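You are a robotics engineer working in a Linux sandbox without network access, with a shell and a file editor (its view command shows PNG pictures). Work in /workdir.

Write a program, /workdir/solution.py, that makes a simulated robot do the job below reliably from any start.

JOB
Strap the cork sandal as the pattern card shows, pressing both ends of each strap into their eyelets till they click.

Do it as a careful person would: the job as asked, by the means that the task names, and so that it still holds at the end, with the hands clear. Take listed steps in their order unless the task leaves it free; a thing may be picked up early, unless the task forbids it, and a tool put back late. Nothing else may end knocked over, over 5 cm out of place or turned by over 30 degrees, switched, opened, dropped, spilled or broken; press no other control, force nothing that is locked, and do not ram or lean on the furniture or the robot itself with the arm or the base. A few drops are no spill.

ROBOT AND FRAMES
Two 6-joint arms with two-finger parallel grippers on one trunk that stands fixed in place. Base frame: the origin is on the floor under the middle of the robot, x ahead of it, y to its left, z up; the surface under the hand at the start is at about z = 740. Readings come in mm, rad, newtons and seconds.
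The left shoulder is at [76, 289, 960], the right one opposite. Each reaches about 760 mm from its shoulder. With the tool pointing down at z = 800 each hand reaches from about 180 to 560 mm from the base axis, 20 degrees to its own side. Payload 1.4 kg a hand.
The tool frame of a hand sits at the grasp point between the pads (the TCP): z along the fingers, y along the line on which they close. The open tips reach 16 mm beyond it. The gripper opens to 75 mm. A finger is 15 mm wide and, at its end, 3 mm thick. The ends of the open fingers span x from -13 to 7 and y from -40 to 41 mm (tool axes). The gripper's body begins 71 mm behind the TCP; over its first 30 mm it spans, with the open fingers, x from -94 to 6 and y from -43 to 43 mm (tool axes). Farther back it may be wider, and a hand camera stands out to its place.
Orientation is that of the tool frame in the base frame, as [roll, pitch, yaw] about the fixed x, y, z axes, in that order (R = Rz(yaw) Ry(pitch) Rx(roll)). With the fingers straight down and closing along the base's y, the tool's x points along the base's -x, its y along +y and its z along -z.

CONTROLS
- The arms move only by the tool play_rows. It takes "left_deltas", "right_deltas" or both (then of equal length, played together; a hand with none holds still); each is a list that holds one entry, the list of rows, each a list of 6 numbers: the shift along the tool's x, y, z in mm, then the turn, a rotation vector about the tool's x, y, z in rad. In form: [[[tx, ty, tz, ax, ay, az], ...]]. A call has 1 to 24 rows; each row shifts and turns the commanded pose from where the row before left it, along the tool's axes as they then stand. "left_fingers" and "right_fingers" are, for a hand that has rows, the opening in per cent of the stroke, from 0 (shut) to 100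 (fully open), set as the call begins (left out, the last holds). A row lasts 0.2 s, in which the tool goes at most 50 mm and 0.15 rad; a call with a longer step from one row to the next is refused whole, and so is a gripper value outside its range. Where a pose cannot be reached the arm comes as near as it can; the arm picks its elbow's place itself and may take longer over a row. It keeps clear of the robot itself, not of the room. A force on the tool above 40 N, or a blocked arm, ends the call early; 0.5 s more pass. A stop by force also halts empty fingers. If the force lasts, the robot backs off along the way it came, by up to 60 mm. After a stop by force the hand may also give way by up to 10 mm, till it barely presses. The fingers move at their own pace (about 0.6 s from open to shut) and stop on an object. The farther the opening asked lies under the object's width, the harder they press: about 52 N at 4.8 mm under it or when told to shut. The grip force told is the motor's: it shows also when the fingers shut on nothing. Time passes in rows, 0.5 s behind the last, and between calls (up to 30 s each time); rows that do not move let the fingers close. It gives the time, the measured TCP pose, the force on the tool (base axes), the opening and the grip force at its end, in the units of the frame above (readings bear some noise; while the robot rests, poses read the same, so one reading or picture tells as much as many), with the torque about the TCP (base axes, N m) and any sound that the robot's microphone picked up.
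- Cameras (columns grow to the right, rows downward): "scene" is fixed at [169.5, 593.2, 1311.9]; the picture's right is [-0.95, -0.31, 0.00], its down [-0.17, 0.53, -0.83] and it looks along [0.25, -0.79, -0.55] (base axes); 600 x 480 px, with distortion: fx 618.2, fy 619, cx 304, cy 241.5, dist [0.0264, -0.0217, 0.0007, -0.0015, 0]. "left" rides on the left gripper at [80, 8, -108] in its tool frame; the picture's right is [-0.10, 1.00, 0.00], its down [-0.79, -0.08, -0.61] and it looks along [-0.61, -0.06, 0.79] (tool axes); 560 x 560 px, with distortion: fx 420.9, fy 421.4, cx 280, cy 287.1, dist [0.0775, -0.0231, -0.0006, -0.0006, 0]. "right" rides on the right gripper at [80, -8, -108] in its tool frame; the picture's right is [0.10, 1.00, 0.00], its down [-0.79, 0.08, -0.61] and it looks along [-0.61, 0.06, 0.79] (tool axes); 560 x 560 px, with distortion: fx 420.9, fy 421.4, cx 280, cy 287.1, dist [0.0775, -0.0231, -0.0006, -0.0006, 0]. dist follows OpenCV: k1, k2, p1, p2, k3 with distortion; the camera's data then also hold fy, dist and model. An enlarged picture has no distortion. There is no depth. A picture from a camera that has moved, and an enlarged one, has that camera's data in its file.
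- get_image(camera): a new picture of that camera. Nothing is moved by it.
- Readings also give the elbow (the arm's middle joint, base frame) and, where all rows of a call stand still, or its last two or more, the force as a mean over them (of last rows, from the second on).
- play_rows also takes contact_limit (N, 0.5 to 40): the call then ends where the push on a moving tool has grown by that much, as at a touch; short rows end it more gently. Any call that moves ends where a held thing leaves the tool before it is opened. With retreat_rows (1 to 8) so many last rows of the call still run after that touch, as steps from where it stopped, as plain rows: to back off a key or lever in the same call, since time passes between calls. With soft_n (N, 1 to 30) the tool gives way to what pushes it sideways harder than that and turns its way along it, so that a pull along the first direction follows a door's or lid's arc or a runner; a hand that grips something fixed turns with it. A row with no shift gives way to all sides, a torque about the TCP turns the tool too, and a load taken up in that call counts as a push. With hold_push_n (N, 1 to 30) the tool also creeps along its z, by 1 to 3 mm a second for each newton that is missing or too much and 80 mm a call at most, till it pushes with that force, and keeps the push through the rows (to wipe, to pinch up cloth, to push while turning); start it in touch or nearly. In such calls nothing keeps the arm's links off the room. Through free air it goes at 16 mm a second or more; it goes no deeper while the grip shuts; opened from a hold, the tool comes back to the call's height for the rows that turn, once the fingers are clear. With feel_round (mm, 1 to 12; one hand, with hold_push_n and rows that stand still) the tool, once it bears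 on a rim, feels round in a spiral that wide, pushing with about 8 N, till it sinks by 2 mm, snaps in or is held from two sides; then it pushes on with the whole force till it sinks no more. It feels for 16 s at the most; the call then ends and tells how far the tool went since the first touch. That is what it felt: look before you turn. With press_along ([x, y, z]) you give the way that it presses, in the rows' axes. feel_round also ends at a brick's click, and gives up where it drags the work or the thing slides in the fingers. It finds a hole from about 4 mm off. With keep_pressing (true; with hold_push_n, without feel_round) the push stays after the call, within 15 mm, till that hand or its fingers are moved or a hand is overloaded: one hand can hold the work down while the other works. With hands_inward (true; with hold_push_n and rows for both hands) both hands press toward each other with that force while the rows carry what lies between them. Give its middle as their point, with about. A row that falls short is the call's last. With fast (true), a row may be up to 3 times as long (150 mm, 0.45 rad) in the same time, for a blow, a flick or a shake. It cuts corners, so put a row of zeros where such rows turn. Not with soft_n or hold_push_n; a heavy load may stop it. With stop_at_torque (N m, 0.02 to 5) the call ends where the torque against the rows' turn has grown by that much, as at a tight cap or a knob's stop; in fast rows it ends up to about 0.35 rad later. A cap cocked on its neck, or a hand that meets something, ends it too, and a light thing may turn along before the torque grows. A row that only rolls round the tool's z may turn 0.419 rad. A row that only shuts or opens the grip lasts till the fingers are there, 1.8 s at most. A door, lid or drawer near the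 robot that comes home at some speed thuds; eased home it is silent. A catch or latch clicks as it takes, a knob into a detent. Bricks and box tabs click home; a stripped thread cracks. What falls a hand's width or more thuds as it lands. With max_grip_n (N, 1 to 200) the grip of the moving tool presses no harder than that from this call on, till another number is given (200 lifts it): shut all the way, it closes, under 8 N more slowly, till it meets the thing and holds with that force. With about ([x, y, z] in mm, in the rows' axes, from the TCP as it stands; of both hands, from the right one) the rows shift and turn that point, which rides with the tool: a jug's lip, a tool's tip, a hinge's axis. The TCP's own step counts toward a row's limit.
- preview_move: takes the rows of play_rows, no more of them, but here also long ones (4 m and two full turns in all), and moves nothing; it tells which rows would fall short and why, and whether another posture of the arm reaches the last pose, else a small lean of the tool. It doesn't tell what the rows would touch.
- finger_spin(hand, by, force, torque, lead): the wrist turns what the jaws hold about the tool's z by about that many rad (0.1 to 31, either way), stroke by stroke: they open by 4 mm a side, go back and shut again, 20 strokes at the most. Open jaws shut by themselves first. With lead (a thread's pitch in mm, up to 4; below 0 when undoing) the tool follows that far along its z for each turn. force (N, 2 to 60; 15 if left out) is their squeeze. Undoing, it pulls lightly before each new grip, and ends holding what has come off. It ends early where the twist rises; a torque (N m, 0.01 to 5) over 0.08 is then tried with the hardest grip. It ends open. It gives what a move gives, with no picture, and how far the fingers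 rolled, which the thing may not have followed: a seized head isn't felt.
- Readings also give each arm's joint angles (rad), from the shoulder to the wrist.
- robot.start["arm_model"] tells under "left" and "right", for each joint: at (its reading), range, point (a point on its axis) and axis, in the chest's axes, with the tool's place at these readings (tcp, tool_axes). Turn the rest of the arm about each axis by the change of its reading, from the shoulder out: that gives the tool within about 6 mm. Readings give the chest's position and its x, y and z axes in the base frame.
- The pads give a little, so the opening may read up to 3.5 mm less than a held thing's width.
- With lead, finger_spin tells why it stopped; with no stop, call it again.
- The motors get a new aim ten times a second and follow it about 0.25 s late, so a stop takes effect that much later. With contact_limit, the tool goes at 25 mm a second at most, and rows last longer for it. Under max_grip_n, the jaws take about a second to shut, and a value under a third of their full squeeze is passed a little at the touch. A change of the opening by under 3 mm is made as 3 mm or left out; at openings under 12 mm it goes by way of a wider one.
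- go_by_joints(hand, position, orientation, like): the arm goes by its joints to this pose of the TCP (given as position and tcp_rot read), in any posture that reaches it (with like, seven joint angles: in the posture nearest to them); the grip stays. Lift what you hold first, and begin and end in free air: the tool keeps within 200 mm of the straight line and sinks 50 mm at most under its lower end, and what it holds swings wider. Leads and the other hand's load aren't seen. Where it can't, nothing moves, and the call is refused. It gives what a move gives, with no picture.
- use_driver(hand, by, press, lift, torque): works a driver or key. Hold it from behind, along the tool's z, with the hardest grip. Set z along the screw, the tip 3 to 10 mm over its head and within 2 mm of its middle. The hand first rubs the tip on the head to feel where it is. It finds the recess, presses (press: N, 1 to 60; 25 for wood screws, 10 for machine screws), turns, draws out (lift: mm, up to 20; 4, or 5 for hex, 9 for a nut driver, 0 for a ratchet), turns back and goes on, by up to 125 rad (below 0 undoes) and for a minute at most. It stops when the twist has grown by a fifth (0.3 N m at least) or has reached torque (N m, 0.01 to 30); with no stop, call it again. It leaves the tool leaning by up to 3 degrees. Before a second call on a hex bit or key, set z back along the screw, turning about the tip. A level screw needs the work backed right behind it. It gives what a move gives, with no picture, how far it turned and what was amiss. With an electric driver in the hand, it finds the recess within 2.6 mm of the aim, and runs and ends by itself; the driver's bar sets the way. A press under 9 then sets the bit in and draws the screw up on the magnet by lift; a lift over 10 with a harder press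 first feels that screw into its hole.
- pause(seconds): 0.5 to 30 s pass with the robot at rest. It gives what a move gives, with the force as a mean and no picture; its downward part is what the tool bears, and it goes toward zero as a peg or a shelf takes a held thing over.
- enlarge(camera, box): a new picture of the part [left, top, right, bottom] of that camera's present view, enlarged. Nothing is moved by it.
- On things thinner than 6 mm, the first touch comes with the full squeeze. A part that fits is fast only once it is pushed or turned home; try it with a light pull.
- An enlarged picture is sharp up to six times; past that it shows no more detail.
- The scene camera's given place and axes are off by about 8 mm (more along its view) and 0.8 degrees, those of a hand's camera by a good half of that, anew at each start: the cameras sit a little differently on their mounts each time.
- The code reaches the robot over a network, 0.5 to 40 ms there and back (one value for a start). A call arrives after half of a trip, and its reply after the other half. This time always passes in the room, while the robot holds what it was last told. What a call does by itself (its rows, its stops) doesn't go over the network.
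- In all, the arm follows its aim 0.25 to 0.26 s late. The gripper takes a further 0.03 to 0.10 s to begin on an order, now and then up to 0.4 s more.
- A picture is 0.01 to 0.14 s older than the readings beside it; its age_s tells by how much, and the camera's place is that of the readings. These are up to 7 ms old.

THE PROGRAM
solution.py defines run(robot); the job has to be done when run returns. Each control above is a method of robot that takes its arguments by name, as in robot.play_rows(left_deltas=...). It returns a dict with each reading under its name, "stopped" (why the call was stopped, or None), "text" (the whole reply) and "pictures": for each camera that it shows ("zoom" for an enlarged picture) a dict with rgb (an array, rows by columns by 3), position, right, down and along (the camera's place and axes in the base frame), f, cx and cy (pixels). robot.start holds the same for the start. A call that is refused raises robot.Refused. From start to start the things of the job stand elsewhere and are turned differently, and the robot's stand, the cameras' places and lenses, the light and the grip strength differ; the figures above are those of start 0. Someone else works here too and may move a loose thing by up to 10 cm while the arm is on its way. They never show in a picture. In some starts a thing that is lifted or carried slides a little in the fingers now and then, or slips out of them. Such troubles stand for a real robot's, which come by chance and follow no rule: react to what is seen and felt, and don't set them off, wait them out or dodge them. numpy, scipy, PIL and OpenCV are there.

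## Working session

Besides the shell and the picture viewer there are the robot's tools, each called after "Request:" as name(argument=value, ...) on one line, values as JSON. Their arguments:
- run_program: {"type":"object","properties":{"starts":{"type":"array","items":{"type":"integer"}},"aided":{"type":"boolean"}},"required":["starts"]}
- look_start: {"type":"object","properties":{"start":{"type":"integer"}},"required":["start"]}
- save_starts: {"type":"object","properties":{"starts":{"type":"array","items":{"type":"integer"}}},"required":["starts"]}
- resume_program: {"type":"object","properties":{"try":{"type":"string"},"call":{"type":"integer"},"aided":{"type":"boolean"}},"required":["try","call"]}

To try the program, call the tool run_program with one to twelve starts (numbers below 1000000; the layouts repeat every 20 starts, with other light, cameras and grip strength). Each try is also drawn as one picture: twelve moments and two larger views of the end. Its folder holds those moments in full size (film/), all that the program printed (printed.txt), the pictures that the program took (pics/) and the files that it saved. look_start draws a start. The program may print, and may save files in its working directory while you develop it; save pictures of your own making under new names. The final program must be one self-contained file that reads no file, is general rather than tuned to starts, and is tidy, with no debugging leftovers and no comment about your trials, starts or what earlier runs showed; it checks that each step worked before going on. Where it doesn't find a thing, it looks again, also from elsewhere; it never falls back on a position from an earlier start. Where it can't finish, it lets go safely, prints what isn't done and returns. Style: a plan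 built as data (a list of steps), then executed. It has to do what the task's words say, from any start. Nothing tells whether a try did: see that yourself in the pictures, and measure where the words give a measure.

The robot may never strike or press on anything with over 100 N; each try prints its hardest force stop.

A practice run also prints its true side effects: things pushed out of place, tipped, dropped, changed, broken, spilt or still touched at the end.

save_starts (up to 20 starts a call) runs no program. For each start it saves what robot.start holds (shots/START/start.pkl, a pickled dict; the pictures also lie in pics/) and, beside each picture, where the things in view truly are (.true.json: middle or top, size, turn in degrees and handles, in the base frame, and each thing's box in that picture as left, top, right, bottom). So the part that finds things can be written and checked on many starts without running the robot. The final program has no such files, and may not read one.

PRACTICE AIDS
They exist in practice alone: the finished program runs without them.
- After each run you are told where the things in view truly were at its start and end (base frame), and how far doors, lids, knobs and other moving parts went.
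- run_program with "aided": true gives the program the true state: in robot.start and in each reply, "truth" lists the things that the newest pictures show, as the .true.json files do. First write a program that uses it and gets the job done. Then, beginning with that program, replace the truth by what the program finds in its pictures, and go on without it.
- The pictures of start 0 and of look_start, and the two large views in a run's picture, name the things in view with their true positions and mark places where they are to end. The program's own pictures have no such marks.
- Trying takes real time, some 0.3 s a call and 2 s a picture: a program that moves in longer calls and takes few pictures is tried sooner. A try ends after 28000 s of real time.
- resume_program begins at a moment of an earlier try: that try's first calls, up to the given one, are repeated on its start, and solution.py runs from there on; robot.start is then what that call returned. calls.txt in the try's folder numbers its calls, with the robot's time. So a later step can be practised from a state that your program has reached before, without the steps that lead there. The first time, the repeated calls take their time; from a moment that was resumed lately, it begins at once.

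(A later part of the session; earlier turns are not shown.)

```bash
cd /workdir && cat dev/src/c_see.py
```

```text
def brass(rgb):
    """How yellow a colour is: about 0.75 on brass, 0.3 on cork and 0 on the table, the straps and the fingers."""
    return np.maximum(rgb[..., :2].min(axis=-1) - rgb[..., 2], 0) / (rgb[..., 1] + 10)


def find_fingertip(view, tip):
    """The pixel of a finger's inner tip corner, seen against the cork, or None."""
    scale, (column, row) = view.scale(tip), view.project(tip)
    smooth = cv2.GaussianBlur(view.rgb, (0, 0), 1.5)
    warmth = (smooth[..., 0] - smooth[..., 2]) / (smooth[..., 0] + smooth[..., 2] + 20)
    behind = np.median(warmth[:max(int(row - 6 * scale), 10)])
    finger = np.percentile(warmth[int(row + 6 * scale):], 5)
    grey = cv2.morphologyEx(np.uint8(warmth < 0.6 * behind + 0.4 * finger), cv2.MORPH_OPEN, np.ones((5, 5)))
    _, labels = cv2.connectedComponents(grey)
    if behind - finger < 0.05 or not labels[-1].any():
        return None
    mask = labels == np.bincount(labels[-1][labels[-1] > 0]).argmax()
    top = mask.any(axis=1).argmax()
    if abs(top - row) > 8 * scale:
        return None
    near, far = (np.flatnonzero(mask[int(top + depth * scale)]) for depth in (1.0, 4.0))
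    inner = near[0] if tip[1] > 0 else near[-1]
    if abs(inner - column) > 10 * scale or not 1.5 < len(near) / scale < 4.5 or len(far) / scale > 7.5:
        return None
    return np.array([inner, top], float)


def find_ring(view, place, reach, hides):
    """Where an empty eyelet near a place seems to lie, or None: glare changes its colours, but not its circles."""
    if not view.shows(place):
        return None
    pitch, half = 0.2, 42
    span = np.arange(-half - int(reach / pitch), half + int(reach / pitch) + 1) * pitch
    points = np.stack(np.broadcast_arrays(place[0] + span[:, None], place[1] + span, RING_TOP), axis=-1)
    image, known = view.plan(place[0] + span, place[1] + span, RING_TOP)
    if hides:
        known &= cv2.resize(np.float32(hides(view, points[::5, ::5])), known.shape) < 0.1
    band = np.digitize(np.hypot(*np.mgrid[-half:half + 1, -half:half + 1]) * pitch, RING_BANDS)
    bands = [np.float32(band == index) for index in range(len(RING_BANDS))]

    def summed(values, stencil):
        return cv2.matchTemplate(np.float32(values * known), stencil, cv2.TM_CCORR)

    counts, match = np.array([summed(1, stencil) + 1 for stencil in bands]), 0
    for values, noise in (brass(image), 0.02), (image[..., 1], 2.0), (image[..., 2], 2.0):
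        values = values - values.mean()
        sums = np.array([summed(values, stencil) for stencil in bands])
        flat = sums.sum(axis=0) ** 2 / counts.sum(axis=0)
        whole = summed(values ** 2, sum(bands)) - flat + noise ** 2 * counts.sum(axis=0)
        match += ((sums ** 2 / counts).sum(axis=0) - flat) / whole / 3
    match *= counts.sum(axis=0) > 0.6 * sum(bands).sum()
    row, column = np.unravel_index(match.argmax(), match.shape)
    if match[row, column] < 0.38 or match[max(row - 1, 0):row + 2, max(column - 1, 0):column + 2].astype(bool).sum() < 9:
        return None
    return points[row + half, column + half]


def register(view, names, reach, doubt, hides=None):
    """Corrects a view's pose by the empty eyelets in it; doubt is how far it may be off (mm, rad).

    Gives the number of eyelets that fit and the covariance of the pose.
    """
    given, pivot = view.frame, pose(position=[0, 0, np.linalg.norm(view.frame[:3, 3])])
    spread, count, covariance = np.repeat(doubt, 3), 0, None
    for reach in (reach, 2):
        found = [(EYELETS[name], find_ring(view, EYELETS[name], reach, hides)) for name in names]
        found = [(place + RING_TOP * UP, view.project(seen), view.scale(seen)) for place, seen in found
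                 if seen is not None]
        if not found:
            view.frame = given
            return 0, None
        places, pixels, scales = (np.array(column) for column in zip(*found))

        def gaps(frame):
            return (view.project(places, frame) - pixels) / np.maximum(0.12 * scales, 0.25)[:, None]

        def misfit(x):
            return np.r_[gaps(given @ pivot @ twist(x * spread) @ inverse(pivot)).ravel(), x]

        x = least_squares(misfit, np.zeros(6), loss="soft_l1", f_scale=2).x
        view.frame = given @ pivot @ twist(x * spread) @ inverse(pivot)
        count = np.sum(np.linalg.norm(gaps(view.frame), axis=1) < 4)
        rates = np.array([(gaps(view.frame @ twist(1e-4 * e)) - gaps(view.frame)).ravel() * 1e4 for e in np.eye(6)])
        covariance = np.linalg.inv(rates @ rates.T + 1e-6 * np.eye(6))
    return count, covariance


def brass_spots(view):
    """The middles of the brass patches in a picture."""
    mask = np.uint8(brass(cv2.GaussianBlur(view.rgb, (0, 0), 1.0)) > 0.5)
    _, _, stats, middles = cv2.connectedComponentsWithStats(cv2.morphologyEx(mask, cv2.MORPH_CLOSE, np.ones((3, 3))))
    return middles[(stats[:, cv2.CC_STAT_AREA] > 20) & (stats[:, cv2.CC_STAT_AREA] < 4000)]


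def crossings(first, second):
    """The places at which the rays to brass patches in two views meet."""
    spots = brass_spots(first), brass_spots(second)
    if min(len(part) for part in spots) == 0:
        return []
    places, a, b = [], first.frame[:3, 3], second.frame[:3, 3]
    for u, v in itertools.product(first.rays(spots[0]), second.rays(spots[1])):
        s, t = np.linalg.lstsq(np.c_[u, -v], b - a, rcond=None)[0]
        if min(s, t) > 60 and np.linalg.norm(a + s * u - b - t * v) < 7:
            places.append((a + s * u + b + t * v) / 2)
    return places


def brassiness(view, place):
    """How surely each pixel shows brass, blurred by half a mm at a place."""
    return np.clip(cv2.GaussianBlur(brass(view.rgb), (0, 0), 0.5 * view.scale(place)) * 2.5 - 0.6, 0, 1)


def cover(view, image, middles, axes):
    """For many poses of an end: how much more brass a view shows inside its outline than just outside."""
    inside = [(z, 0) for z in (-11, -7, -3, 1, 5, 7, 9, 11)] + [(z, r) for z in (-8, -3, 1.5) for r in (-4.3, 4.3)]
    outside = [(16, 0), (-16, 0)] + [(z, side * r) for side in (1, -1)
                                     for z, r in ((-14, 6), (-8, 8), (-3, 8), (2, 8), (5.5, 4.6), (9, 4.3), (12, 4.3))]
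    lengthwise, sideways = np.array(inside + outside).T[:, :, None]
    across = unit(np.cross(axes, middles - view.frame[:3, 3]))
    points = middles[:, None] + lengthwise * axes[:, None] + sideways * across[:, None]
    values = np.nan_to_num(sample(image, view.project(points)))
    return values[:, :len(inside)].mean(axis=1) - values[:, len(inside):].mean(axis=1)


def search_end(views, place, lying):
    """The pose near a place in which an end covers the brass in the views best, and the worst view's score."""
    images = [brassiness(view, place) for view in views]
    free = np.array([1, 1, 0 if lying else 1])
    random = np.random.default_rng(0)
    middles, axes = np.tile(place, (30, 1)), random.normal(size=(30, 3)) * free
    for shift, swing in ((3, 3), (2, 0.4), (1.2, 0.25), (0.7, 0.15), (0.4, 0.08)):
        middles = np.repeat(middles, 40, axis=0) + shift * random.normal(size=(1200, 3)) * free
        axes = unit(np.repeat(axes, 40, axis=0) + swing * random.normal(size=(1200, 3)) * free)
        scores = [cover(view, image, middles, axes) for view, image in zip(views, images)]
        best = np.argsort(-np.sum(scores, axis=0))[:30]
        middles, axes, score = middles[best], axes[best], np.min(scores, axis=0)[best[0]]
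    return pointing(axes[0], middles[0]), score


def misplacement(view, end, reach):
    """The shift across the line of sight that lays an end best on the brass in a view."""
    steps = np.arange(-reach, reach + 0.1, 0.5)
    shifts = np.array(list(itertools.product(steps, steps))) @ pointing(end[:3, 3] - view.frame[:3, 3], 0)[:3, :2].T
    scores = cover(view, brassiness(view, end[:3, 3]), end[:3, 3] + shifts, np.tile(end[:3, 2], (len(shifts), 1)))
    return shifts[scores.argmax()]


def strap_colour(views, end):
    """The colour of the cord that leaves an end."""
    def colour(lengths, radii):
        points = apply(end, [(r * np.cos(a), r * np.sin(a), z) for z in lengths for r in radii for a in (0, 2, 4)])
        seen = np.vstack([np.stack([sample(view.rgb[..., c], view.project(points)) for c in range(3)], axis=-1)
                          for view in views])
        return np.nan_to_num(seen).T + 5

    (red, green, _), metal = colour(range(-22, -15), [1.0]), colour(range(-8, 2), [2.0, 4.0])
    if np.percentile(red / green, 75) > 1.6:
        return "red"
    if np.percentile(green / red, 75) > 1.35:
        return "green"
    return "white" if np.median(green) > np.median(metal[1]) else "black"


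END_PARTS = [np.array([(r * np.cos(a), r * np.sin(a), z) for z, r in part for a in np.arange(48) * np.pi / 24])
             for part in (PIN, BARREL)]


def silhouette(view, end):
    """Points of an end (in its frame) along its outline in a view, and the outline's normals there."""
    hulls = [part[cv2.convexHull(np.float32(view.project(apply(end, part))), returnPoints=False)[:, 0]]
             for part in END_PARTS]
    scale, points, normals = view.scale(end[:3, 3]), [], []
    for hull, other in zip(hulls, hulls[::-1]):
        loop = np.vstack([hull, hull[:1]])
        run = np.r_[0, np.cumsum(np.linalg.norm(np.diff(view.project(apply(end, loop)), axis=0), axis=1))]
        spaced = np.stack([np.interp(np.arange(0, run[-1], 0.7 * scale), run, c) for c in loop.T], axis=1)
        pixels, border = view.project(apply(end, spaced)), np.float32(view.project(apply(end, other)))
        normal = unit(np.roll(pixels, -1, axis=0) - np.roll(pixels, 1, axis=0)) @ [[0, 1], [-1, 0]]
        normal *= np.sign(np.sum(normal * (pixels - pixels.mean(axis=0)), axis=1))[:, None]
        outer = np.array([cv2.pointPolygonTest(border, tuple(pixel), True) < -0.6 * scale for pixel in pixels])
        points.append(spaced[outer])
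        normals.append(normal[outer])
    return np.vstack(points), np.vstack(normals)


def fit_end(views, guess, doubts, prior, hides=None, reaches=(2.5, 1.6, 1.0, 0.8)):
    """Fits an end to its outline in the views. Gives its pose and, for each view, the length of outline that fits.

    doubts: by how many mm each view may be off; prior(end): further residuals; hides(view, points): which
    points of the outline can't be seen.
    """
    def moved(x):
        return guess @ twist(np.r_[x[:5], 0])

    def slid(x, index):
        return views[index].frame @ pose(position=np.r_[x[5 + 2 * index:7 + 2 * index] * doubts[index], 0])

    scales = [view.scale(guess[:3, 3]) for view in views]
    images = [[cv2.GaussianBlur(image, (0, 0), max(0.6, 0.1 * scale))
               for image in (brass(view.rgb), np.log(view.rgb.mean(axis=-1) + 20))] for view, scale in zip(views, scales)]
    x = np.zeros(5 + 2 * len(views))
    for reach in reaches:
        edges = []
        for index, (view, image, scale) in enumerate(zip(views, images, scales)):
            points, normals = silhouette(view, moved(x))
            pixels = view.project(apply(moved(x), points), slid(x, index))
            offsets = np.arange(-1, 1.001, 0.1 / reach) * max(reach * scale, 2.5)
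            yellow, bright = (slopes(channel, pixels, normals, offsets) for channel in image)
            place, strength = strongest(np.maximum(-yellow, 0) + 0.35 * np.abs(bright), offsets)
            seen = strength * max(0.6 * scale, 2.5) > 0.1
            if hides:
                seen &= ~hides(view, apply(moved(x), points))
            edges.append((points[seen], normals[seen], (pixels + normals * place[:, None])[seen]))

        def gaps(x):
            return [np.sum((view.project(apply(moved(x), points), slid(x, index)) - edge) * normals, axis=1) / scale
                    for index, (view, scale, (points, normals, edge)) in enumerate(zip(views, scales, edges))]

        def misfit(x):
            gap, soft = np.concatenate(gaps(x)), reach / 4
            return np.r_[np.sign(gap) * np.sqrt(np.log1p((gap / soft) ** 2)) * soft / 0.3, x[5:], prior(moved(x))]

        x = least_squares(misfit, x, x_scale=np.r_[1, 1, 1, 0.1, 0.1, np.ones(len(x) - 5)], ftol=1e-4).x
    return moved(x), [0.7 * np.sum(np.abs(gap) < max(0.3, 0.7 / scale)) for gap, scale in zip(gaps(x), scales)]
```

```bash
cd /workdir && cat dev/src/d_rig.py
```

```text
# ------------------------------------------------------------------------------------------------- robot

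STROKE = 75.0
OPENING = 22.0                      # of the fingers round a barrel
TIP = np.array([7.0, 0.0, 16.0])    # midway between the fingertips' corners on the camera's side, in tool axes
HAND_BOXES = np.array([[[-94, -60, -110], [7, 60, -71]], [[-100, -55, -280], [12, 55, -110]],
                       [[7, -17, -127], [99, 17, -107]]], float)    # the gripper's body, the wrist and the camera
HAND_MARGINS = np.repeat([15, 22], [18, 81])    # that the robot keeps between a hand's points and the other hand
TRUNK = np.array([[-500, -500, 0], [180, 500, 865]])                  # in the base frame


def hand_points(gap):
    """Points on the outside of a hand whose fingers are gap apart, in tool axes; the fingertips come first."""
    fingers = [(x, side * (gap / 2 + thickness), z) for x, z, thickness in
               ((7, 16, 3), (-2, 16, 3), (-12, 6, 5), (7, 5, 5), (7, -6, 8), (7, -17, 10),
                (7, -30, 13), (-35, -25, 13), (-65, -50, 18))
               for side in (1, -1)]
    boxes = [point for low, high in HAND_BOXES for point in itertools.product(*np.linspace(low, high, 3).T)]
    return np.array(fingers + boxes)


def box_gap(points, low, high):
    """About how far points lie outside a box (below 0: inside)."""
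    return np.maximum(low - points, points - high).max(axis=-1)


def hand_gap(points, gap):
    """About how far points (in tool axes) lie outside a hand whose fingers are gap apart."""
    x, y, z = points[..., 0], np.abs(points[..., 1]) - gap / 2, points[..., 2]
    fingers = np.maximum.reduce([x - 7, z - 16, -71 - z, -y, y - 3 - 0.25 * (16 - z), 0.73 * (z - 16) - 0.69 * (x + 2)])
    return np.minimum.reduce([fingers] + [box_gap(points, *box) for box in HAND_BOXES])


def end_gap(points):
    """About how far points (in an end's frame) lie outside it and the first bit of its cord."""
    radius, z = np.hypot(points[..., 0], points[..., 1]), points[..., 2]
    return np.minimum(np.maximum(radius - 6, np.abs(z + 5) - 8), np.maximum(radius - 2.5, np.abs(z + 15) - 28))


def sight_lines(points, eye):
    """Samples of the lines from points to a camera, closer together near the points."""
    way = eye - points
    length = np.linalg.norm(way, axis=-1, keepdims=True)
    steps = np.minimum(np.geomspace(1, 250, 28)[:, None], length[..., None, :] - 45)
    return points[..., None, :] + steps * (way / length)[..., None, :]


def clearance(tool, gap=STROKE, card=145):
    """How far a hand keeps from table, jig, sole and card; but for the fingertips, 8 mm count as none."""
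    points = apply(tool, hand_points(gap))
    x, _, z = points.T
    gaps = np.minimum.reduce([z - TABLE + 2.5, (card - x) * 0.91 + (z - TABLE) * 0.42]
                             + [box_gap(points, *box) for box in JIG])
    return min(gaps[:12].min(), gaps[12:].min() - 8)


def given_frame(picture):
    """A camera's pose in the base frame as the robot tells it."""
    axes = np.array([picture["right"], picture["down"], picture["along"]], float).T
    return pose(Rotation.from_matrix(axes).as_matrix(), picture["position"])


class Arm:
    """An arm and its camera, with a model of how their true poses differ from what the motors read."""

    # Joint offsets (rad), sag of the joints (rad for each m of lever), the camera's mount, the sole's place.
    USUAL = np.r_[[0] * 6, [0.005, 0.003, 0.011, 0.093, 0.138], [0] * 12]
    SPREAD = np.r_[[0.04] * 6, [0.007, 0.004, 0.008, 0.04, 0.05], [5] * 3, [0.008] * 3, 25, 25, 8, 0.01, 0.01, 0.05]

    def __init__(self, rig, side):
        self.rig, self.side = rig, side
        self.sign = 1 if side == "left" else -1
        self.chain = Chain(rig.reading, side)
        self.lens = rig.reading["pictures"][side]
        self.mount = inverse(self.read_pose()) @ given_frame(self.lens)
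        self.base = np.eye(4)
        self.errors = self.USUAL
        self.sole_sights, self.tip_sights = [], []
        self.held = None    # the pose, in the tool's frame, of the strap end between the fingers

    def read(self, name):
        return self.rig.reading[f"{self.side}_{name}"]

    def gap(self):
        return self.read("grip_width")

    def read_pose(self):
        return pose(Rotation.from_euler("xyz", self.read("tcp_rot")).as_matrix(), self.read("position"))

    def joints(self):
        q = self.chain.solve(self.read_pose())
        return np.delete(self.read("joint angles"), 2) if q is None else q

    def slack(self, q, errors):
        """How far each joint truly stands from its reading."""
        tool, points, axes = self.chain.forward(q)
        levers = np.sum(axes * np.cross(UP, apply(tool, [-20, 0, -110]) - points), axis=1) / 1000
        elbow = axes[1] @ np.cross(UP, points[2] - points[1]) / 1000
        return errors[:6] + np.r_[0, errors[6] * elbow + errors[7] * levers[1], errors[8:11] * levers[2:5], 0]

    def tool(self, q=None, errors=None):
        q, errors = self.joints() if q is None else q, self.errors if errors is None else errors
        return twist(errors[17:]) @ self.base @ self.chain.forward(q + self.slack(q, errors))[0]

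    def eye(self, errors=None):
        """The camera's pose in the tool's frame."""
        return self.mount @ twist((self.errors if errors is None else errors)[11:17])

    def solve(self, target):
        q = self.chain.solve(inverse(twist(self.errors[17:]) @ self.base) @ target)
        return None if q is None else q - self.slack(q, self.errors)

    def margin(self, target):
        return self.chain.margin(self.solve(target))

    def learn(self):
        """Fits the error model to all sights of the sole and of the fingertips."""
        def misfit(errors):
            eye = self.eye(errors)
            parts = [weight @ difference(seen, self.tool(q, errors) @ eye) for q, seen, weight in self.sole_sights]
            parts += [(view.project(point, eye) - pixel) / view.scale(point) / 0.1
                      for view, point, pixel in self.tip_sights]
            return np.concatenate(parts + [(errors - self.USUAL) / self.SPREAD])

        self.errors = least_squares(misfit, self.errors, x_scale=self.SPREAD, loss="soft_l1", f_scale=3,
                                    ftol=1e-4).x

    def view(self):
        picture = self.rig.robot.get_image(camera=self.side)["pictures"][self.side]
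        return View(picture, self.tool() @ self.eye())

    def zoom(self, point, radius):
        """An enlarged view of all that lies within a radius of a point."""
        wide = View(self.lens, self.tool() @ self.eye())
        size = np.array(wide.rgb.shape[1::-1])
        half = np.clip(radius * wide.scale(point), 47, size.min() / 2)
        middle = np.clip(wide.project(point), half, size - half)
        box = [int(v) for v in np.r_[middle - half, middle + half]]
        return View(self.rig.robot.enlarge(camera=self.side, box=box)["pictures"]["zoom"], wide.frame)

    def move(self, target, **options):
        self.rig.move({self: target}, **options)

    def fingers(self, opening, rest=4):
        """Sets the opening (mm) and gives the one that is reached."""
        self.rig.play({self: np.zeros((rest, 6))}, {self: opening})
        return self.gap()


class Rig:
    """The robot and its latest readings."""

    def __init__(self, robot):
        self.robot, self.reading = robot, robot.start
        self.arms = self.left, self.right = Arm(self, "left"), Arm(self, "right")
        self.filled = {}    # the colour in each eyelet that is done
        self.snaps = 0

    def other(self, arm):
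        return self.left if arm is self.right else self.right

    def empty_eyelets(self):
        return [name for name in EYELETS if name not in self.filled]

    def cords(self, rule=all):
        """Points on the ends that stand on the sole, and along the arch of each strap with all (or any) of them in."""
        points = [EYELETS[name] + height * UP for name in self.filled for height in (5, 15, 25)]
        for colour, *names in PATTERN:
            if rule(name in self.filled for name in names):
                a, b = (EYELETS[name] for name in names)
                half = np.linalg.norm(b - a) / 2
                height = np.sqrt(2 * ((STRAP_LENGTH[colour] - 26) / np.pi) ** 2 - half ** 2)
                points += [(a + b) / 2 + (b - a) / 2 * np.cos(t) + (16 + height * np.sin(t)) * UP
                           for t in np.linspace(0, np.pi, 15)]
        return np.reshape(points, (-1, 3))

    def play(self, rows, openings=None):
        for first in range(0, len(next(iter(rows.values()))), 24):
            order = {f"{arm.side}_deltas": [part[first:first + 24].tolist()] for arm, part in rows.items()}
            order.update({f"{arm.side}_fingers": 100 * gap / STROKE for arm, gap in (openings or {}).items()})
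            self.reading = self.robot.play_rows(**order)
            self.snaps += any(line.startswith("heard") and "snap" in line for line in self.reading["text"].splitlines())
            if self.reading["stopped"]:
                raise Trouble(self.reading["stopped"])

    def move(self, targets, openings=None, step=35.0, within=4.0, tries=2):
        """Brings tools to their targets together, and corrects what the soft joints leave."""
        for _ in range(tries):
            goals = {arm: arm.solve(target) for arm, target in targets.items()}
            if min(arm.chain.margin(goal) for arm, goal in goals.items()) < 0:
                raise Trouble("a pose is out of reach")
            for count in itertools.count(1):
                rows = {arm: rows_along(arm.chain, arm.joints(), goal, count) for arm, goal in goals.items()}
                if all(np.linalg.norm(part.reshape(-1, 2, 3) / [[step], [0.12]], axis=2).max() <= 1
                       for part in rows.values()):
                    break
            self.play(rows, openings)
            left = [difference(arm.tool(), target) for arm, target in targets.items()]
            miss = max(np.linalg.norm(d[:3]) + 30 * np.linalg.norm(d[3:]) for d in left)
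            if miss < within:
                break
        if miss > 12:
            raise Trouble("a hand fell short of its pose")


def rows_along(chain, start, goal, count):
    """Rows from one posture to another: in a straight line where the tool turns little, else joint by joint."""
    first = chain.forward(start)[0]
    whole = difference(first, chain.forward(goal)[0])
    shares = np.linspace(0, 1, count + 1)
    if np.linalg.norm(whole[3:]) < 0.35:
        way = [first @ twist(share * whole) for share in shares]
    else:
        way = [chain.forward(start + share * (goal - start))[0] for share in shares]
    return np.array([difference(a, b) for a, b in zip(way, way[1:])])
```

```bash
cd /workdir && cat dev/src/e_cal.py
```

```text
# ------------------------------------------------------------------------------------ moving and looking

def room(arm, tool, gap=None, other_tool=None):
    """How far a hand keeps from the trunk, from the straps on the sole and from a margin round the other hand."""
    other, gap = arm.rig.other(arm), arm.gap() if gap is None else gap
    between = inverse(tool) @ (other.tool() if other_tool is None else other_tool)
    return min(box_gap(apply(inverse(arm.base) @ tool, hand_points(gap)), *TRUNK).min(),
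               hand_gap(apply(inverse(tool), arm.rig.cords()), gap).min(initial=np.inf),
               (hand_gap(apply(between, hand_points(other.gap())), gap) - HAND_MARGINS).min(),
               (hand_gap(apply(inverse(between), hand_points(gap)), other.gap()) - HAND_MARGINS).min())


def crowding(arm, tools, other_tool=None):
    """A cost that grows as the poses of a hand come near anything else."""
    least = min(room(arm, tool, OPENING, other_tool) for tool in tools)
    return 4 * max(20 - least, 0) + 10 * max(5 - least, 0)


def cord_gap(rig, points):
    """How far points keep from the straps on the sole, as these stand or are about to."""
    return np.linalg.norm(points[:, None] - rig.cords(any), axis=-1).min(initial=np.inf) - 5


def sight_room(arm, eye, target):
    """How far the line from an arm's camera to a target keeps from the other hand and from standing straps."""
    other = arm.rig.other(arm)
    line = target + np.arange(25, np.linalg.norm(eye - target), 8)[:, None] * unit(eye - target)
    return min(cord_gap(arm.rig, line), hand_gap(apply(inverse(other.tool()), line), other.gap()).min())


def base_pose(arm, rotation, position):
    return twist(arm.errors[17:]) @ arm.base @ pose(rotation, position)


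def rest_pose(arm):
    """Out of the other hand's way and high above everything on the table."""
    return base_pose(arm, facing(0, -10), [290, 340 * arm.sign, TABLE_IN_BASE + 220])


def admitted(arm, stops):
    """Whether the robot finds that it can take a hand through these poses."""
    postures = [arm.joints()] + [arm.solve(stop) for stop in stops]
    if min(arm.chain.margin(q) for q in postures[1:]) < 0.01:
        return False
    rows = np.vstack([rows_along(arm.chain, a, b, 4) for a, b in zip(postures, postures[1:])])
    return "fall short" not in arm.rig.robot.preview_move(**{f"{arm.side}_deltas": [rows.tolist()]})["text"]


def route(arm, target, then=()):
    """The stops on the clearest way to a pose from which the hand can go on to some others, or None."""
    def least_gap(tools):
        return np.array([min(clearance(tool, arm.gap()) for tool in tools), min(room(arm, tool) for tool in tools)])

    def shortfall(stops):
        postures = [arm.joints()] + [arm.solve(stop) for stop in stops]
        if any(q is None for q in postures):
            return np.inf
        tools = [arm.tool(a + share * (b - a)) for a, b in zip(postures, postures[1:]) for share in np.arange(8) / 8]
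        return max(0, *(wanted - least_gap(tools)))

    wanted = np.minimum(least_gap([arm.tool(), target]) - 3, 15)
    ways = [[target]] + [[shifted(tool, max(height - tool[2, 3], 0) * UP) for tool in (arm.tool(), target)] + [target]
                         for height in (60, 110, 150)]
    if arm.held is None:
        ways += [[way[0], rest_pose(arm)] + way[1:] for way in ways[1:]]
    for allowed in (0, 12):
        for way in ways:
            if shortfall(way) <= allowed and admitted(arm, way + list(then)):
                return way
    return None


def follow(arm, stops, **options):
    if stops is None:
        raise Trouble(f"the {arm.side} hand has no free way")
    for stop in stops[:-1]:
        if np.abs(difference(arm.tool(), stop)).max() > 0.1:
            arm.move(stop, **{**options, "tries": 1})
    arm.move(stops[-1], **options)


def travel(arm, *targets, **options):
    """Takes a hand to the first of some poses to which there is a way."""
    follow(arm, next(filter(None, (route(arm, target) for target in targets)), None), **options)


def retire(arm):
    travel(arm, rest_pose(arm), tries=1)


def viewpoints(arm, ray, target, distances):
    """All safe tool poses from which a ray of the camera (in its axes) meets the target."""
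    tools = []
    for heading, tilt, roll, distance in itertools.product(range(-105, 106, 15), range(-45, 31, 15),
                                                           (-20, 0, 20), distances):
        tool = placing(facing(heading, tilt, roll), apply(arm.eye(), distance * unit(np.array(ray, float))), target)
        across = -arm.sign * apply(inverse(arm.base), apply(tool, [0, 0, -200]))[1]
        if across < 90 and arm.margin(tool) > 0.12 and clearance(tool) > 25 and room(arm, tool) > 20:
            tools.append(tool)
    return tools


def look_from(arm, target, direction, distance, avoid=()):
    """Takes the camera to where it looks at a target as nearly in a direction as it can, but in none to avoid."""
    def cost(tool):
        eye = (tool @ arm.eye())[:3, 3]
        return (degrees_between(target - eye, direction) + 3 * max(12 - sight_room(arm, eye, target), 0)
                + 6 * np.abs(arm.solve(tool) - arm.joints()).max() + abs(np.linalg.norm(target - eye) - distance) / 10
                + sum(4 * max(25 - degrees_between(target - eye, seen), 0) for seen in avoid))

    travel(arm, *sorted(viewpoints(arm, (0, -0.3, 1), target, (distance, distance + 60)), key=cost)[:8], tries=1)
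    return target - (arm.tool() @ arm.eye())[:3, 3]


def slanting(heading, dip):
    """The direction with this heading that goes down by the dip."""
    return level(heading) * np.cos(np.radians(dip)) - UP * np.sin(np.radians(dip))


# ------------------------------------------------------------------------------------------- calibration

def locate_sole(rig):
    """Finds the sole roughly, with any camera and from several places, and makes its frame the arms' frame."""
    middle = pose(position=[-400, 0, TABLE - TABLE_IN_BASE])
    pictures = rig.reading["pictures"]
    for heading in (None, 25, 50):
        if heading:
            rig.move({arm: base_pose(arm, facing(-arm.sign * heading, 0), [300, 200 * arm.sign, TABLE_IN_BASE + 250])
                      for arm in rig.arms})
            pictures = {name: rig.robot.get_image(camera=name)["pictures"][name] for name in pictures}
        for name in ("scene", "left", "right"):
            view = View(pictures[name], middle @ given_frame(pictures[name]))
            frame, share = fit_sole(view, search_sole(view, 260, range(-45, 46, 3)))
            sole = view.frame @ inverse(frame)
            if share > 0.45 and sole[2, 2] > 0.98 and abs(sole[2, 3]) < 50:
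                sole = pose(turn(np.radians(heading_of(sole[:3, 0])) * UP), sole[:3, 3] * [1, 1, 0])
                rig.left.base = rig.right.base = inverse(sole) @ middle
                rig.move({arm: rest_pose(arm) for arm in rig.arms}, tries=1)
                return
    raise Trouble("the sole was not found")


def sight_sole(arm, reach=0):
    """Takes a picture. If enough eyelets show in it near where they should, the arm learns from it."""
    view = arm.view()
    expected = view.frame
    if reach:
        view.frame, _ = fit_sole(view, search_sole(view, reach, range(-9, 10, 3)))
    names = arm.rig.empty_eyelets()
    count, covariance = register(view, names, 8, (10, 0.08))
    if count >= np.clip(len(names) - 2, 2, 5) and np.linalg.norm(difference(view.frame, expected)[3:]) < 0.2:
        pivot = np.eye(6)
        pivot[:3, 3:] = np.cross(np.eye(3), [0, 0, 150])
        looseness = pivot @ np.diag(np.r_[[0.5] * 3, [0.002] * 3] ** 2) @ pivot.T
        arm.sole_sights.append((arm.joints(), view.frame, np.linalg.inv(np.linalg.cholesky(covariance + looseness))))
        arm.learn()
    else:
        view.frame = expected
    return view


def calibrate(arm):
    """Looks at the sole from postures as unlike as can be, and at each fingertip against the cork."""
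    postures = [arm.solve(tool) for tool in viewpoints(arm, (0, -0.25, 1), np.zeros(3), (210, 260))
                if (tool @ arm.eye())[2, 3] > 100]
    if not postures:
        raise Trouble("the sole is out of reach")
    chosen = [min(postures, key=lambda q: np.linalg.norm(q - arm.joints()))]
    for _ in range(13):
        chosen.append(max(postures, key=lambda q: min(np.linalg.norm((q - c) * [2, 2, 1, 1, 1.5, 0.6]) for c in chosen)))
    for batch in chosen[:8], chosen[8:11], chosen[11:]:
        while batch and len(arm.sole_sights) < 8:
            batch.sort(key=lambda q: np.abs(q - arm.joints()).max())
            stops = route(arm, arm.tool(batch.pop(0)))
            if stops:
                follow(arm, stops, tries=1)
                sight_sole(arm, 60 if len(arm.sole_sights) < 4 else 0)
    if len(arm.sole_sights) < 5:
        raise Trouble(f"the {arm.side} camera saw too little of the sole")
    for side in (1, -1):
        tip = TIP + [0, side * arm.gap() / 2, 0]
        tools = viewpoints(arm, apply(inverse(arm.eye()), tip), np.array([50.0, 0, 0]), (220, 250))
        tools.sort(key=lambda tool: np.abs(arm.solve(tool) - arm.joints()).max() - (tool @ arm.eye())[2, 3] / 150)
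        for first in range(0, 32, 8):
            travel(arm, *tools[first:first + 8], tries=1)
            view = arm.zoom(apply(arm.tool(), tip), 15)
            view.frame = arm.eye()
            pixel = find_fingertip(view, tip)
            if pixel is not None:
                arm.tip_sights.append((view, tip, pixel))
                break
        else:
            raise Trouble(f"a fingertip of the {arm.side} hand was not seen")
    arm.learn()
    retire(arm)
```

```bash
cd /workdir && cat dev/src/f_take.py
```

```text
# ------------------------------------------------------------------------------------------ taking an end

PAD_POINT = np.array([3.3, 0.0, 12.3])    # where a held barrel's axis crosses the pads, in tool axes
PAD_SETBACK = 8.0                         # and how far behind the end's middle that is
LYING = TABLE + 6


def hold(slant):
    """An end's pose in the tool's frame, with the pin turned from the fingers by the slant, away from the camera."""
    rotation = turn([0, -np.radians(slant), 0])
    return pose(rotation, PAD_POINT + PAD_SETBACK * rotation[:, 2])


def slant_of(held):
    return np.degrees(np.arctan2(-held[0, 2], held[2, 2]))


def upright(held, heading, place):
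    """The tool pose with this heading that holds an end pin down, with its middle at a place."""
    roll = np.degrees(np.arcsin(held[1, 2]))
    rotation = facing(heading, 0, roll) @ turn([0, np.radians(slant_of(held)), 0])
    return placing(rotation, held[:3, 3], place)


def tool_heading(tool):
    return heading_of(np.cross(tool[:3, 1], UP))


def easy_heading(arm, held):
    """The heading that keeps a hand with an upright end on its own side of the sole."""
    return arm.sign * (75 if slant_of(held) > 0 else -50)


def unease(arm, *tools):
    """A cost that grows as poses come near the limits of the arm."""
    margin = min(arm.margin(tool) for tool in tools)
    return 300 * max(0.3 - margin, 0) + 1000 * (margin < 0.04)


def refit(views, guess, doubt, swing):
    """Fits a loose end anew; its axis may turn by about swing (rad), but one that lies on the table stays level."""
    lying = guess[2, 3] < LYING + 5

    def prior(end):
        return np.r_[(end[:3, 3] - guess[:3, 3]) / 4, (end[:3, 2] - guess[:3, 2]) / swing,
                     lying * end[2, 2] / 0.02, lying * (end[2, 3] - LYING) / 2]

    end, lengths = fit_end(views, guess, [doubt] * len(views), prior, reaches=(4, 2.5, 1.5, 0.9))
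    return pointing(end[:3, 2] * [1, 1, not lying], end[:3, 3]), min(lengths)


def find_ends(views, places):
    """The loose ends that all the views show near some places."""
    ends = []
    for place in places:
        if min(np.linalg.norm(place - eyelet - HOME * UP) for eyelet in EYELETS.values()) > 10:
            end, score = search_end(views, place, place[2] < LYING + 5)
            if score > 0.35:
                end, length = refit(views, end, 1.0, 0.2)
                if length > 24:
                    ends.append(end)
    return ends


def table_spots(view):
    """Where the brass patches of a view would be if they were ends that lie on the table."""
    eye, spots = view.frame[:3, 3], brass_spots(view)
    return [eye + ray * (LYING - eye[2]) / ray[2] for ray in (view.rays(spots) if len(spots) else []) if ray[2] < -0.5]


def backed_off(tool, distance=40):
    return tool @ pose(position=[0, 0, -distance])


def approach(end, held, distance):
    """The tool pose at a distance before a grasp: over an end that lies on the table, else back along the fingers."""
    tool = end @ inverse(held)
    return shifted(tool, (distance + 0.5) * UP) if end[2, 3] < LYING + 4 else backed_off(tool, distance)


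def grasps(arm, end, slant):
    """The ways in which a hand can take an end, as (cost, the end, its pose in the tool's frame)."""
    ways = []
    for spin, aside in itertools.product(range(0, 360, 6), (0, -3, 3) if end[2, 3] < 0 else (0,)):
        held = shifted(hold(slant), [0, aside, 0]) @ pose(turn(np.radians(spin) * UP))
        tools = end @ inverse(held), approach(end, held, 40)
        clear = min(clearance(tool, OPENING, max(145, end[0, 3] + 25)) for tool in tools)
        if clear > 0 and unease(arm, *tools) < 1000:
            veer = abs((tool_heading(tools[0]) - easy_heading(arm, held) + 180) % 360 - 180)
            ways.append((unease(arm, *tools) + crowding(arm, tools) + 15 * max(3 - clear, 0) + 3 * abs(aside)
                         + veer / 2 + 70 * abs(tools[0][2, 1]), end, held))
    return ways


def grip(arm, ways):
    """Comes up to a loose end by the best of some ways, looks again as it does, and takes it by the barrel."""
    arm.fingers(OPENING, 1)
    for _, end, held in sorted(ways, key=lambda way: way[0])[:12]:
        stops = route(arm, approach(end, held, 40), [approach(end, held, -6)])
        if stops:
            break
    else:
        raise Trouble("no end of the strap is within reach")
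    follow(arm, stops)
    for distance, within in (14, 2), (4, 1.2):
        close = arm.zoom(end[:3, 3], 18 + distance)
        fitted, length = refit([close], shifted(end, misplacement(close, end, distance - 2)), 0.01, 0.08)
        if length < 20:
            raise Trouble("the strap's end is no longer where it was seen")
        end = pose(turn(np.cross(end[:3, 2], fitted[:3, 2])) @ end[:3, :3], fitted[:3, 3])
        arm.move(approach(end, held, distance), step=6, within=within)
    arm.move(approach(end, held, 0), step=2, tries=1)
    if not 8.5 < arm.fingers(0, 6) < 13:
        arm.fingers(OPENING)
        arm.move(approach(end, held, 40), tries=1)
        raise Trouble("the fingers missed the barrel")
    held = inverse(arm.tool()) @ end
    arm.held = pose(hold(slant_of(held))[:3, :3], held[:3, 3] * [1, 0, 1])


def pick_up(arm, colour):
    """Takes an end of a strap from the table."""
    ways = []
    arm.fingers(STROKE, 1)
    for x, y in (70, 140), (70, 220), (-80, 170), (0, 100), (0, 290), (140, 180):
        look_from(arm, np.array([x, y * arm.sign, TABLE]), -UP, 300)
        view = sight_sole(arm)
        ends = [end for end in find_ends([view], table_spots(view)) if strap_colour([view], end) == colour]
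        ways += [way for end in ends for way in grasps(arm, end, 45)]
        if any(way[0] < 150 for way in ways):
            break
    grip(arm, ways)
    arm.move(shifted(arm.tool(), 150 * UP), tries=1, step=20)


def hanging_end(place, heading, colour):
    """Where the free end hangs when the other is held pin down at a place and the cord falls to a heading."""
    drop = STRAP_DROP[colour]
    return pointing(slanting(heading, 50 + 0.32 * drop), place + 100 * level(heading) - drop * UP)


def present(arm, colour):
    """Turns the held end pin down where the other hand can best take the free one; gives that end's likely pose."""
    taker, ways = arm.rig.other(arm), []
    for x, y, height, veer in itertools.product((-90, -60, -30, 0, 30), (20, 50, 80), (55, 75), (-20, -10, 0, 10)):
        heading = easy_heading(arm, arm.held) + arm.sign * veer
        place = np.array([x, arm.sign * y, height + STRAP_DROP[colour]])
        tool, free = upright(arm.held, heading, place), hanging_end(place, heading + 180, colour)
        cost = unease(arm, tool) + abs(veer) / 2 + abs(x + 30) / 5 + abs(y - 50) / 5 + abs(height - 75) / 2
        cost += 3 * max(55 - np.linalg.norm(arm.rig.cords() - free[:3, 3], axis=1).min(initial=99), 0)
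        ways.append((cost, heading, tool, free))
    ways = [(cost + min([way[0] for way in grasps(taker, free, -40)], default=1000), heading, tool, free)
            for cost, heading, tool, free in sorted(ways, key=lambda way: way[0])[:25]]
    _, heading, tool, free = min(ways, key=lambda way: way[0])
    beside = [pose(facing(heading, tilt), [tool[0, 3], arm.sign * 130, max(tool[2, 3], 150)]) for tilt in range(-30, 46, 5)]
    beside = [stop for stop in beside if arm.margin(stop) > 0.08]
    for stop in beside[:1] + beside[-1:] + [tool]:
        travel(arm, stop, step=25, tries=1)
    return free


def take_over(arm, colour):
    """Takes the end that hangs from the other hand."""
    holder, views, seen = arm.rig.other(arm), [], []
    free = present(holder, colour)[:3, 3]
    arm.fingers(STROKE, 1)
    for veer in (-15, 15):
        seen.append(look_from(arm, free, slanting(-arm.sign * (40 + veer), 22), 240, seen))
        views.append(sight_sole(arm))
    taken = apply(holder.tool(), holder.held[:3, 3])
    places = [place for place in crossings(*views) if np.linalg.norm(place - free) < 50 < np.linalg.norm(place - taken)]
    grip(arm, [way for end in find_ends(views, places) for way in grasps(arm, end, -40)])
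```

```bash
cd /workdir && cat dev/src/g_press.py dev/src/dbg.py dev/src/x4.py; cat dev/b.sh dev/sub.py
```

```text
# ------------------------------------------------------------------------------------- pressing an end in

STIFFNESS = np.array([300, 260, 200, 12, 12, 12.0])    # of the joints, in N m for each rad
GIVE = np.array([0, 0, 0, 0.01, 0.016, 0])             # what they give that the motors don't read, in rad for each N m
ENTERED = 2.2                                          # a pin that is this deep is surely in its hole


def over(arm, heading, name, height, shift=(0, 0, 0)):
    """The tool pose that holds the pin upright with its tip at a height over an eyelet."""
    return upright(arm.held, heading, EYELETS[name] + shift + (height + PIN_TIP[2]) * UP)


def stance(arm, name):
    """The heading with which a hand best presses its end into an eyelet."""
    def cost(heading):
        home = over(arm, heading, name, HOME - PIN_TIP[2])
        tools = home, shifted(home, 25 * UP), backed_off(home)
        return (unease(arm, *tools) + crowding(arm, tools, rest_pose(arm.rig.other(arm)))
                + 0.5 * abs(heading - easy_heading(arm, arm.held)))

    return min(range(-120, 121, 3), key=cost)


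def escort_pose(arm, colour, name, own, lead):
    """Where a hand keeps its end while the other, from the pose lead, presses into the eyelet of that name.

    There the cord is slack, that eyelet is in sight, and the way to the hand's own eyelet is free.
    """
    eyelet, ways = EYELETS[name], []
    for bearing, distance, height in itertools.product(range(-50, 51, 10), (0.4, 0.45), (0.22, 0.28)):
        place = eyelet + STRAP_LENGTH[colour] * (height * UP - distance * level(tool_heading(lead) + bearing))
        path = np.linspace(place, EYELETS[own] + 30 * UP, 12)
        hindrance = 5 * max(15 - cord_gap(arm.rig, np.vstack([path, path - 13 * UP])), 0) + abs(bearing) / 3
        for veer in range(-63, 64, 9):
            tool = upright(arm.held, easy_heading(arm, arm.held) + veer, place)
            eye = tool @ arm.eye()
            ray = apply(inverse(eye), eyelet)
            if np.abs(ray[:2]).max() < 0.55 * ray[2] and arm.margin(tool) > 0.05:
                lines = np.vstack([np.linspace(eyelet + z * UP, eye[:3, 3], 40)[6:32] for z in (0, 12, 25)])
                sight = min(hand_gap(apply(inverse(tool), lines), arm.gap()).min(), cord_gap(arm.rig, lines),
                            end_gap(apply(inverse(tool @ arm.held), lines)).min())
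                aside = abs((heading_of(eyelet - eye[:3, 3]) - tool_heading(lead) + 90) % 180 - 90)
                ways.append((unease(arm, tool) + crowding(arm, [tool], lead) + 15 * max(14 - sight, 0)
                             + max(45 - aside, 0) / 2 + hindrance, tool, sight, hindrance))
    if not ways:
        raise Trouble(f"the {arm.side} hand has no place beside eyelet {name}")
    print('escort', min(ways, key=lambda way: way[0])[2:])
    return min(ways, key=lambda way: way[0])[1]


def sight_end(arm, name, doubt):
    """Measures where a held end truly is, against the eyelets that show beside it in the pictures of both hands."""
    rig, guess = arm.rig, arm.tool() @ arm.held
    middle = (guess[:3, 3] + EYELETS[name]) / 2
    views = [arm.zoom(middle, 55), rig.other(arm).zoom(middle, 30)]
    end, lengths, counts = measure_end(views, guess, arm.tool(), arm.gap(), rig.empty_eyelets(), doubt)
    arm.held = inverse(arm.tool()) @ end
    return end


def measure_end(views, guess, tool, gap, names, doubt):
    def behind_fingers(view, points):
        return hand_gap(apply(inverse(tool), sight_lines(points, view.frame[:3, 3])), gap).min(axis=-1) < 1

    def covered(view, points):
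        lines = apply(inverse(guess), sight_lines(points, view.frame[:3, 3]))
        return behind_fingers(view, points) | (end_gap(lines).min(axis=-1) < 1)

    def unclear(view, points):
        eye = view.frame[:3, 3]
        ground = eye + (points - eye) * (eye[2] / (eye[2] - points[:, 2:]))
        rings = np.linalg.norm(ground[:, None] - np.array(list(EYELETS.values())), axis=-1).min(axis=1)
        return behind_fingers(view, points) | (rings < RING_BANDS[3] + 1) | (points[:, 2] < 1)

    def prior(end):
        return np.r_[(end[:3, 3] - guess[:3, 3]) / doubt, (end[:3, 2] - guess[:3, 2]) / 0.03]

    counts = [register(view, names, 5, (2, 0.008), covered)[0] for view in views]
    end, lengths = fit_end(views, guess, [0.15 if count else 1.5 for count in counts], prior, unclear,
                           reaches=(doubt + 1, 2, 1.2, 0.8))
    return end, lengths, counts


def tip_offset(arm, name):
    """Where the held pin's tip is, seen from the middle of an eyelet."""
    return apply(arm.tool() @ arm.held, PIN_TIP) - EYELETS[name]


def steer(arm, target, within):
    """Brings the pin's tip to where it is in the target pose, as closely as the sticking joints allow."""
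    tip = apply(arm.held, PIN_TIP)
    for _ in range(5):
        arm.move(target, step=8, tries=1)
        if np.linalg.norm((apply(arm.tool(), tip) - apply(target, tip)) * [1, 1, 0.4]) < within:
            return


def peck(arm, name, heading):
    """Comes down on an eyelet in a zigzag, aiming a little short: the tip slides ahead when it touches."""
    ahead = -np.sign(slant_of(arm.held)) * level(heading)
    for _ in range(3):
        steer(arm, over(arm, heading, name, 3, -0.7 * ahead), 0.6)
        sight_end(arm, name, 1)
        miss = tip_offset(arm, name) + 0.7 * ahead
        if np.linalg.norm(miss[:2]) < 0.9:
            break
    swings = np.array([0, 0, 0, 0, 1, -1, 1, -1, 1, -1, 0])[:, None] * 1.5 * np.cross(UP, ahead)
    shifts = swings - np.linspace(0, 1, len(swings))[:, None] * (miss + 4 * UP)
    postures = [arm.solve(shifted(arm.tool(), shift)) for shift in shifts]
    arm.rig.play({arm: np.vstack([rows_along(arm.chain, a, b, 1) for a, b in zip(postures, postures[1:])])})


def press(arm, name):
    """Pushes straight down with a growing force, until the pin snaps or proves to be beside its hole."""
    rig, snaps = arm.rig, arm.rig.snaps
    axes, command, force = arm.read_pose()[:3, :3], arm.joints(), np.array(arm.read("force"))
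    for push in np.r_[4:27:1.5, [27] * 2]:
        jacobian, lack = arm.chain.jacobian(arm.joints()), push * UP - force
        bend = jacobian @ (GIVE * jacobian[2] * push)
        step = np.r_[-0.4 * lack[:2], -np.clip(0.6 * lack[2], 0, 3), 0, 0, 0]
        righting = np.r_[0, 0, 0, 0.5 * rotvec(turn(-bend[3:]) @ axes @ arm.read_pose()[:3, :3].T)]
        goal = command + jacobian.T @ step / STIFFNESS + np.linalg.solve(jacobian, righting)
        rig.play({arm: np.vstack([rows_along(arm.chain, command, goal, 1), np.zeros((3, 6))])})
        command, force = goal, np.array(arm.read("mean force"))
        if rig.snaps > snaps or push > 11 and tip_offset(arm, name)[2] + 1000 * bend[2] > -ENTERED:
            break
    for share in (0.5, 1):
        goal = command + share * (arm.joints() - command)
        rig.play({arm: rows_along(arm.chain, command, goal, 3)})
        command = goal
    return rig.snaps > snaps


def shift_grip(arm):
    """Takes an end that stands in its eyelet higher up, so that the fingers no longer meet the sole."""
    end = arm.tool() @ arm.held
    arm.fingers(OPENING)
    arm.move(shifted(arm.tool(), 2.5 * UP), within=1)
    arm.fingers(0, 6)
    arm.held = inverse(arm.tool()) @ end


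def plug(arm, colour, name, heading):
    """Presses the held end into an eyelet and lets go. A pin that has entered is never drawn back: the sole would lift."""
    sight_end(arm, name, 3)
    for _ in range(12):
        depth = -tip_offset(arm, name)[2]
        if depth < ENTERED:
            if depth > -3:
                arm.move(shifted(arm.tool(), 5 * UP), tries=1)
            peck(arm, name, heading)
        elif depth > 6:
            shift_grip(arm)
        if press(arm, name):
            arm.rig.filled[name], arm.held = colour, None
            arm.fingers(OPENING)
            arm.move(backed_off(arm.tool(), 50), step=10, tries=1)
            return
    raise Trouble(f"the {colour} strap did not snap into eyelet {name}")


def press_first(arm, colour, name, last):
    """Both hands carry the strap down to the sole, and one presses its end in."""
    other, heading = arm.rig.other(arm), stance(arm, name)
    targets = {arm: over(arm, heading, name, 10, 20 * np.sign(slant_of(arm.held)) * level(heading)),
               other: escort_pose(other, colour, name, last, over(arm, heading, name, 0))}
    rise = 20 + arm.rig.cords()[:, 2].max(initial=20)
    arm.rig.move({hand: shifted(tool, (rise - 20 * (hand is other)) * UP) for hand, tool in targets.items()}, step=15, tries=1)
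    arm.rig.move(targets, step=12)
    plug(arm, colour, name, heading)
    retire(arm)


def press_last(arm, colour, name):
    """Presses the other end in while the free hand watches."""
    other, heading = arm.rig.other(arm), stance(arm, name)
    arm.move(over(arm, heading, name, 22), step=12, tries=1)
    arm.move(over(arm, heading, name, 10), step=12)
    other.fingers(STROKE, 1)
    look_from(other, EYELETS[name], slanting(heading - other.sign * 70, 30), 260)
    plug(arm, colour, name, heading)
    retire(other)
    retire(arm)


# ---- development wrapper
import pickle, time, traceback
np.set_printoptions(precision=2, suppress=True, linewidth=200)
LOG = []; DUMP = []
class Spy:
    def __init__(s, robot):
        s.r = robot; s.start = robot.start; s.Refused = robot.Refused; s.n = 0; s.truth = robot.start.get('truth'); LOG.append(('start', {}, robot.start))
    def __getattr__(s, name):
        def call(**k):
            o = getattr(s.r, name)(**k); s.n += 1; LOG.append((name, k, o))
            if name in ('get_image', 'enlarge'): s.truth = o.get('truth')
            x = [l for l in o['text'].split('\n') if not l.startswith(('left', 'right', 'chest', 't:', 'truth', 'stops so'))]
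            if x and x != ['heard: snap'] and name == 'play_rows': print('   [%d]' % s.n, x)
            return o
        return call
SPY = [None]
def plain(v):
    if isinstance(v, View): return dict(view=True, rgb=v.rgb.astype(np.uint8), frame=v.frame.copy(), focal=v.focal, centre=v.centre, dist=v.dist)
    if isinstance(v, (list, tuple)): return [plain(x) for x in v]
    if isinstance(v, Arm): return v.side
    if isinstance(v, Rig) or callable(v): return None
    if type(v).__name__ == 'End': return dict(end=True, **v.__dict__)
    return v.copy() if isinstance(v, np.ndarray) else v
def dumped(name):
    f = globals()[name]
    def g(*a, **k):
        rec = dict(name=name, args=plain(a), kw={x:plain(y) for x,y in k.items()}, n=SPY[0].n, truth=SPY[0].truth); DUMP.append(rec)
        r = f(*a, **k); rec['out'] = plain(r); return r
    globals()[name] = g
def finish():
    slim = [(n, k, {a: b for a, b in o.items() if a != 'pictures' or n == 'start'}) for n, k, o in LOG]
    pickle.dump(slim, open('log.pkl', 'wb')); pickle.dump(DUMP, open('dump.pkl', 'wb'))
def STATE(rig):
    DUMP.append(dict(name='state',n=SPY[0].n,filled=dict(rig.filled),arms={a.side:dict(base=a.base,errors=a.errors.copy(),mount=a.mount,held=a.held,sole_sights=list(a.sole_sights)) for a in rig.arms}))
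for n in ('find_ends','refit','measure_end'): dumped(n)
def tru(rig,colour=''):
    B=[np.array(t['centre']) for _,_,o in LOG for t in (o.get('truth') or []) if t['name']=='cork sandal sole']
    return [(np.array(t['centre'])-B[0]-[0,0,12],t.get('tilt')) for t in rig.robot.truth or [] if t['name'].endswith(colour+' strap end')] if B else []
_sight=sight_end
def sight_end(arm,name,doubt):
    pred=tip_offset(arm,name); e=_sight(arm,name,doubt); o=DUMP[-1]['out']; T=sorted(tru(arm.rig),key=lambda t:np.linalg.norm(t[0]-e[:3,3]))[:1]
    print(' ',SPY[0].n,name,'pred',pred.round(1),'tip',tip_offset(arm,name).round(1),np.degrees(e[:2,2]).round(),np.array(o[1]).round(),np.array(o[2]),[((t[0]-EYELETS[name]-13*UP).round(1).tolist(),t[1]) for t in T])
_press=press
def press(arm,name):
    a=tip_offset(arm,name); n=SPY[0].n; ok=_press(arm,name); print(' ',SPY[0].n,'press',ok,SPY[0].n-n,a.round(1),tip_offset(arm,name).round(1)); return ok
def off(arm): return (hold(slant_of(arm.held))[:3,:3].T@(arm.held[:3,3]-hold(slant_of(arm.held))[:3,3])).round(1)
def run(robot):
    robot = SPY[0] = Spy(robot); rig = Rig(robot)
    try:
        locate_sole(rig)
        for arm in rig.arms: calibrate(arm)
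        STATE(rig)
        for colour,A,B in PATTERN:
            a=rig.left if A[1]=='L' else rig.right; b=rig.other(a)
            pick_up(a,colour); print(colour,'picked',a.gap(),off(a),robot.n); STATE(rig)
            take_over(b,colour); print('taken',b.gap(),off(b),robot.n); STATE(rig)
            press_first(a,colour,A,B); press_last(b,colour,B)
            print('done',colour,robot.n,rig.reading['t'],round(time.process_time()))
    except Exception: traceback.print_exc()
    finish()
#!/bin/bash
cd /workdir/dev/src; cat [a-h]_*.py > ../core.py; if [ $# -gt 0 ]; then cat ../core.py dbg.py "$@" > ../../solution.py; else cp ../core.py ../../solution.py; fi; python3 -m py_compile ../../solution.py; wc -l ../../solution.py
def sub(f,a,b):
    f='/workdir/dev/src/'+f; s=open(f).read(); assert s.count(a)==1,(f,a,s.count(a)); open(f,'w').write(s.replace(a,b))
def between(f,a,b,new):
    f='/workdir/dev/src/'+f; s=open(f).read(); i=s.index(a); j=s.index(b,i+1) if b else len(s); open(f,'w').write(s[:i]+new+s[j:])
```

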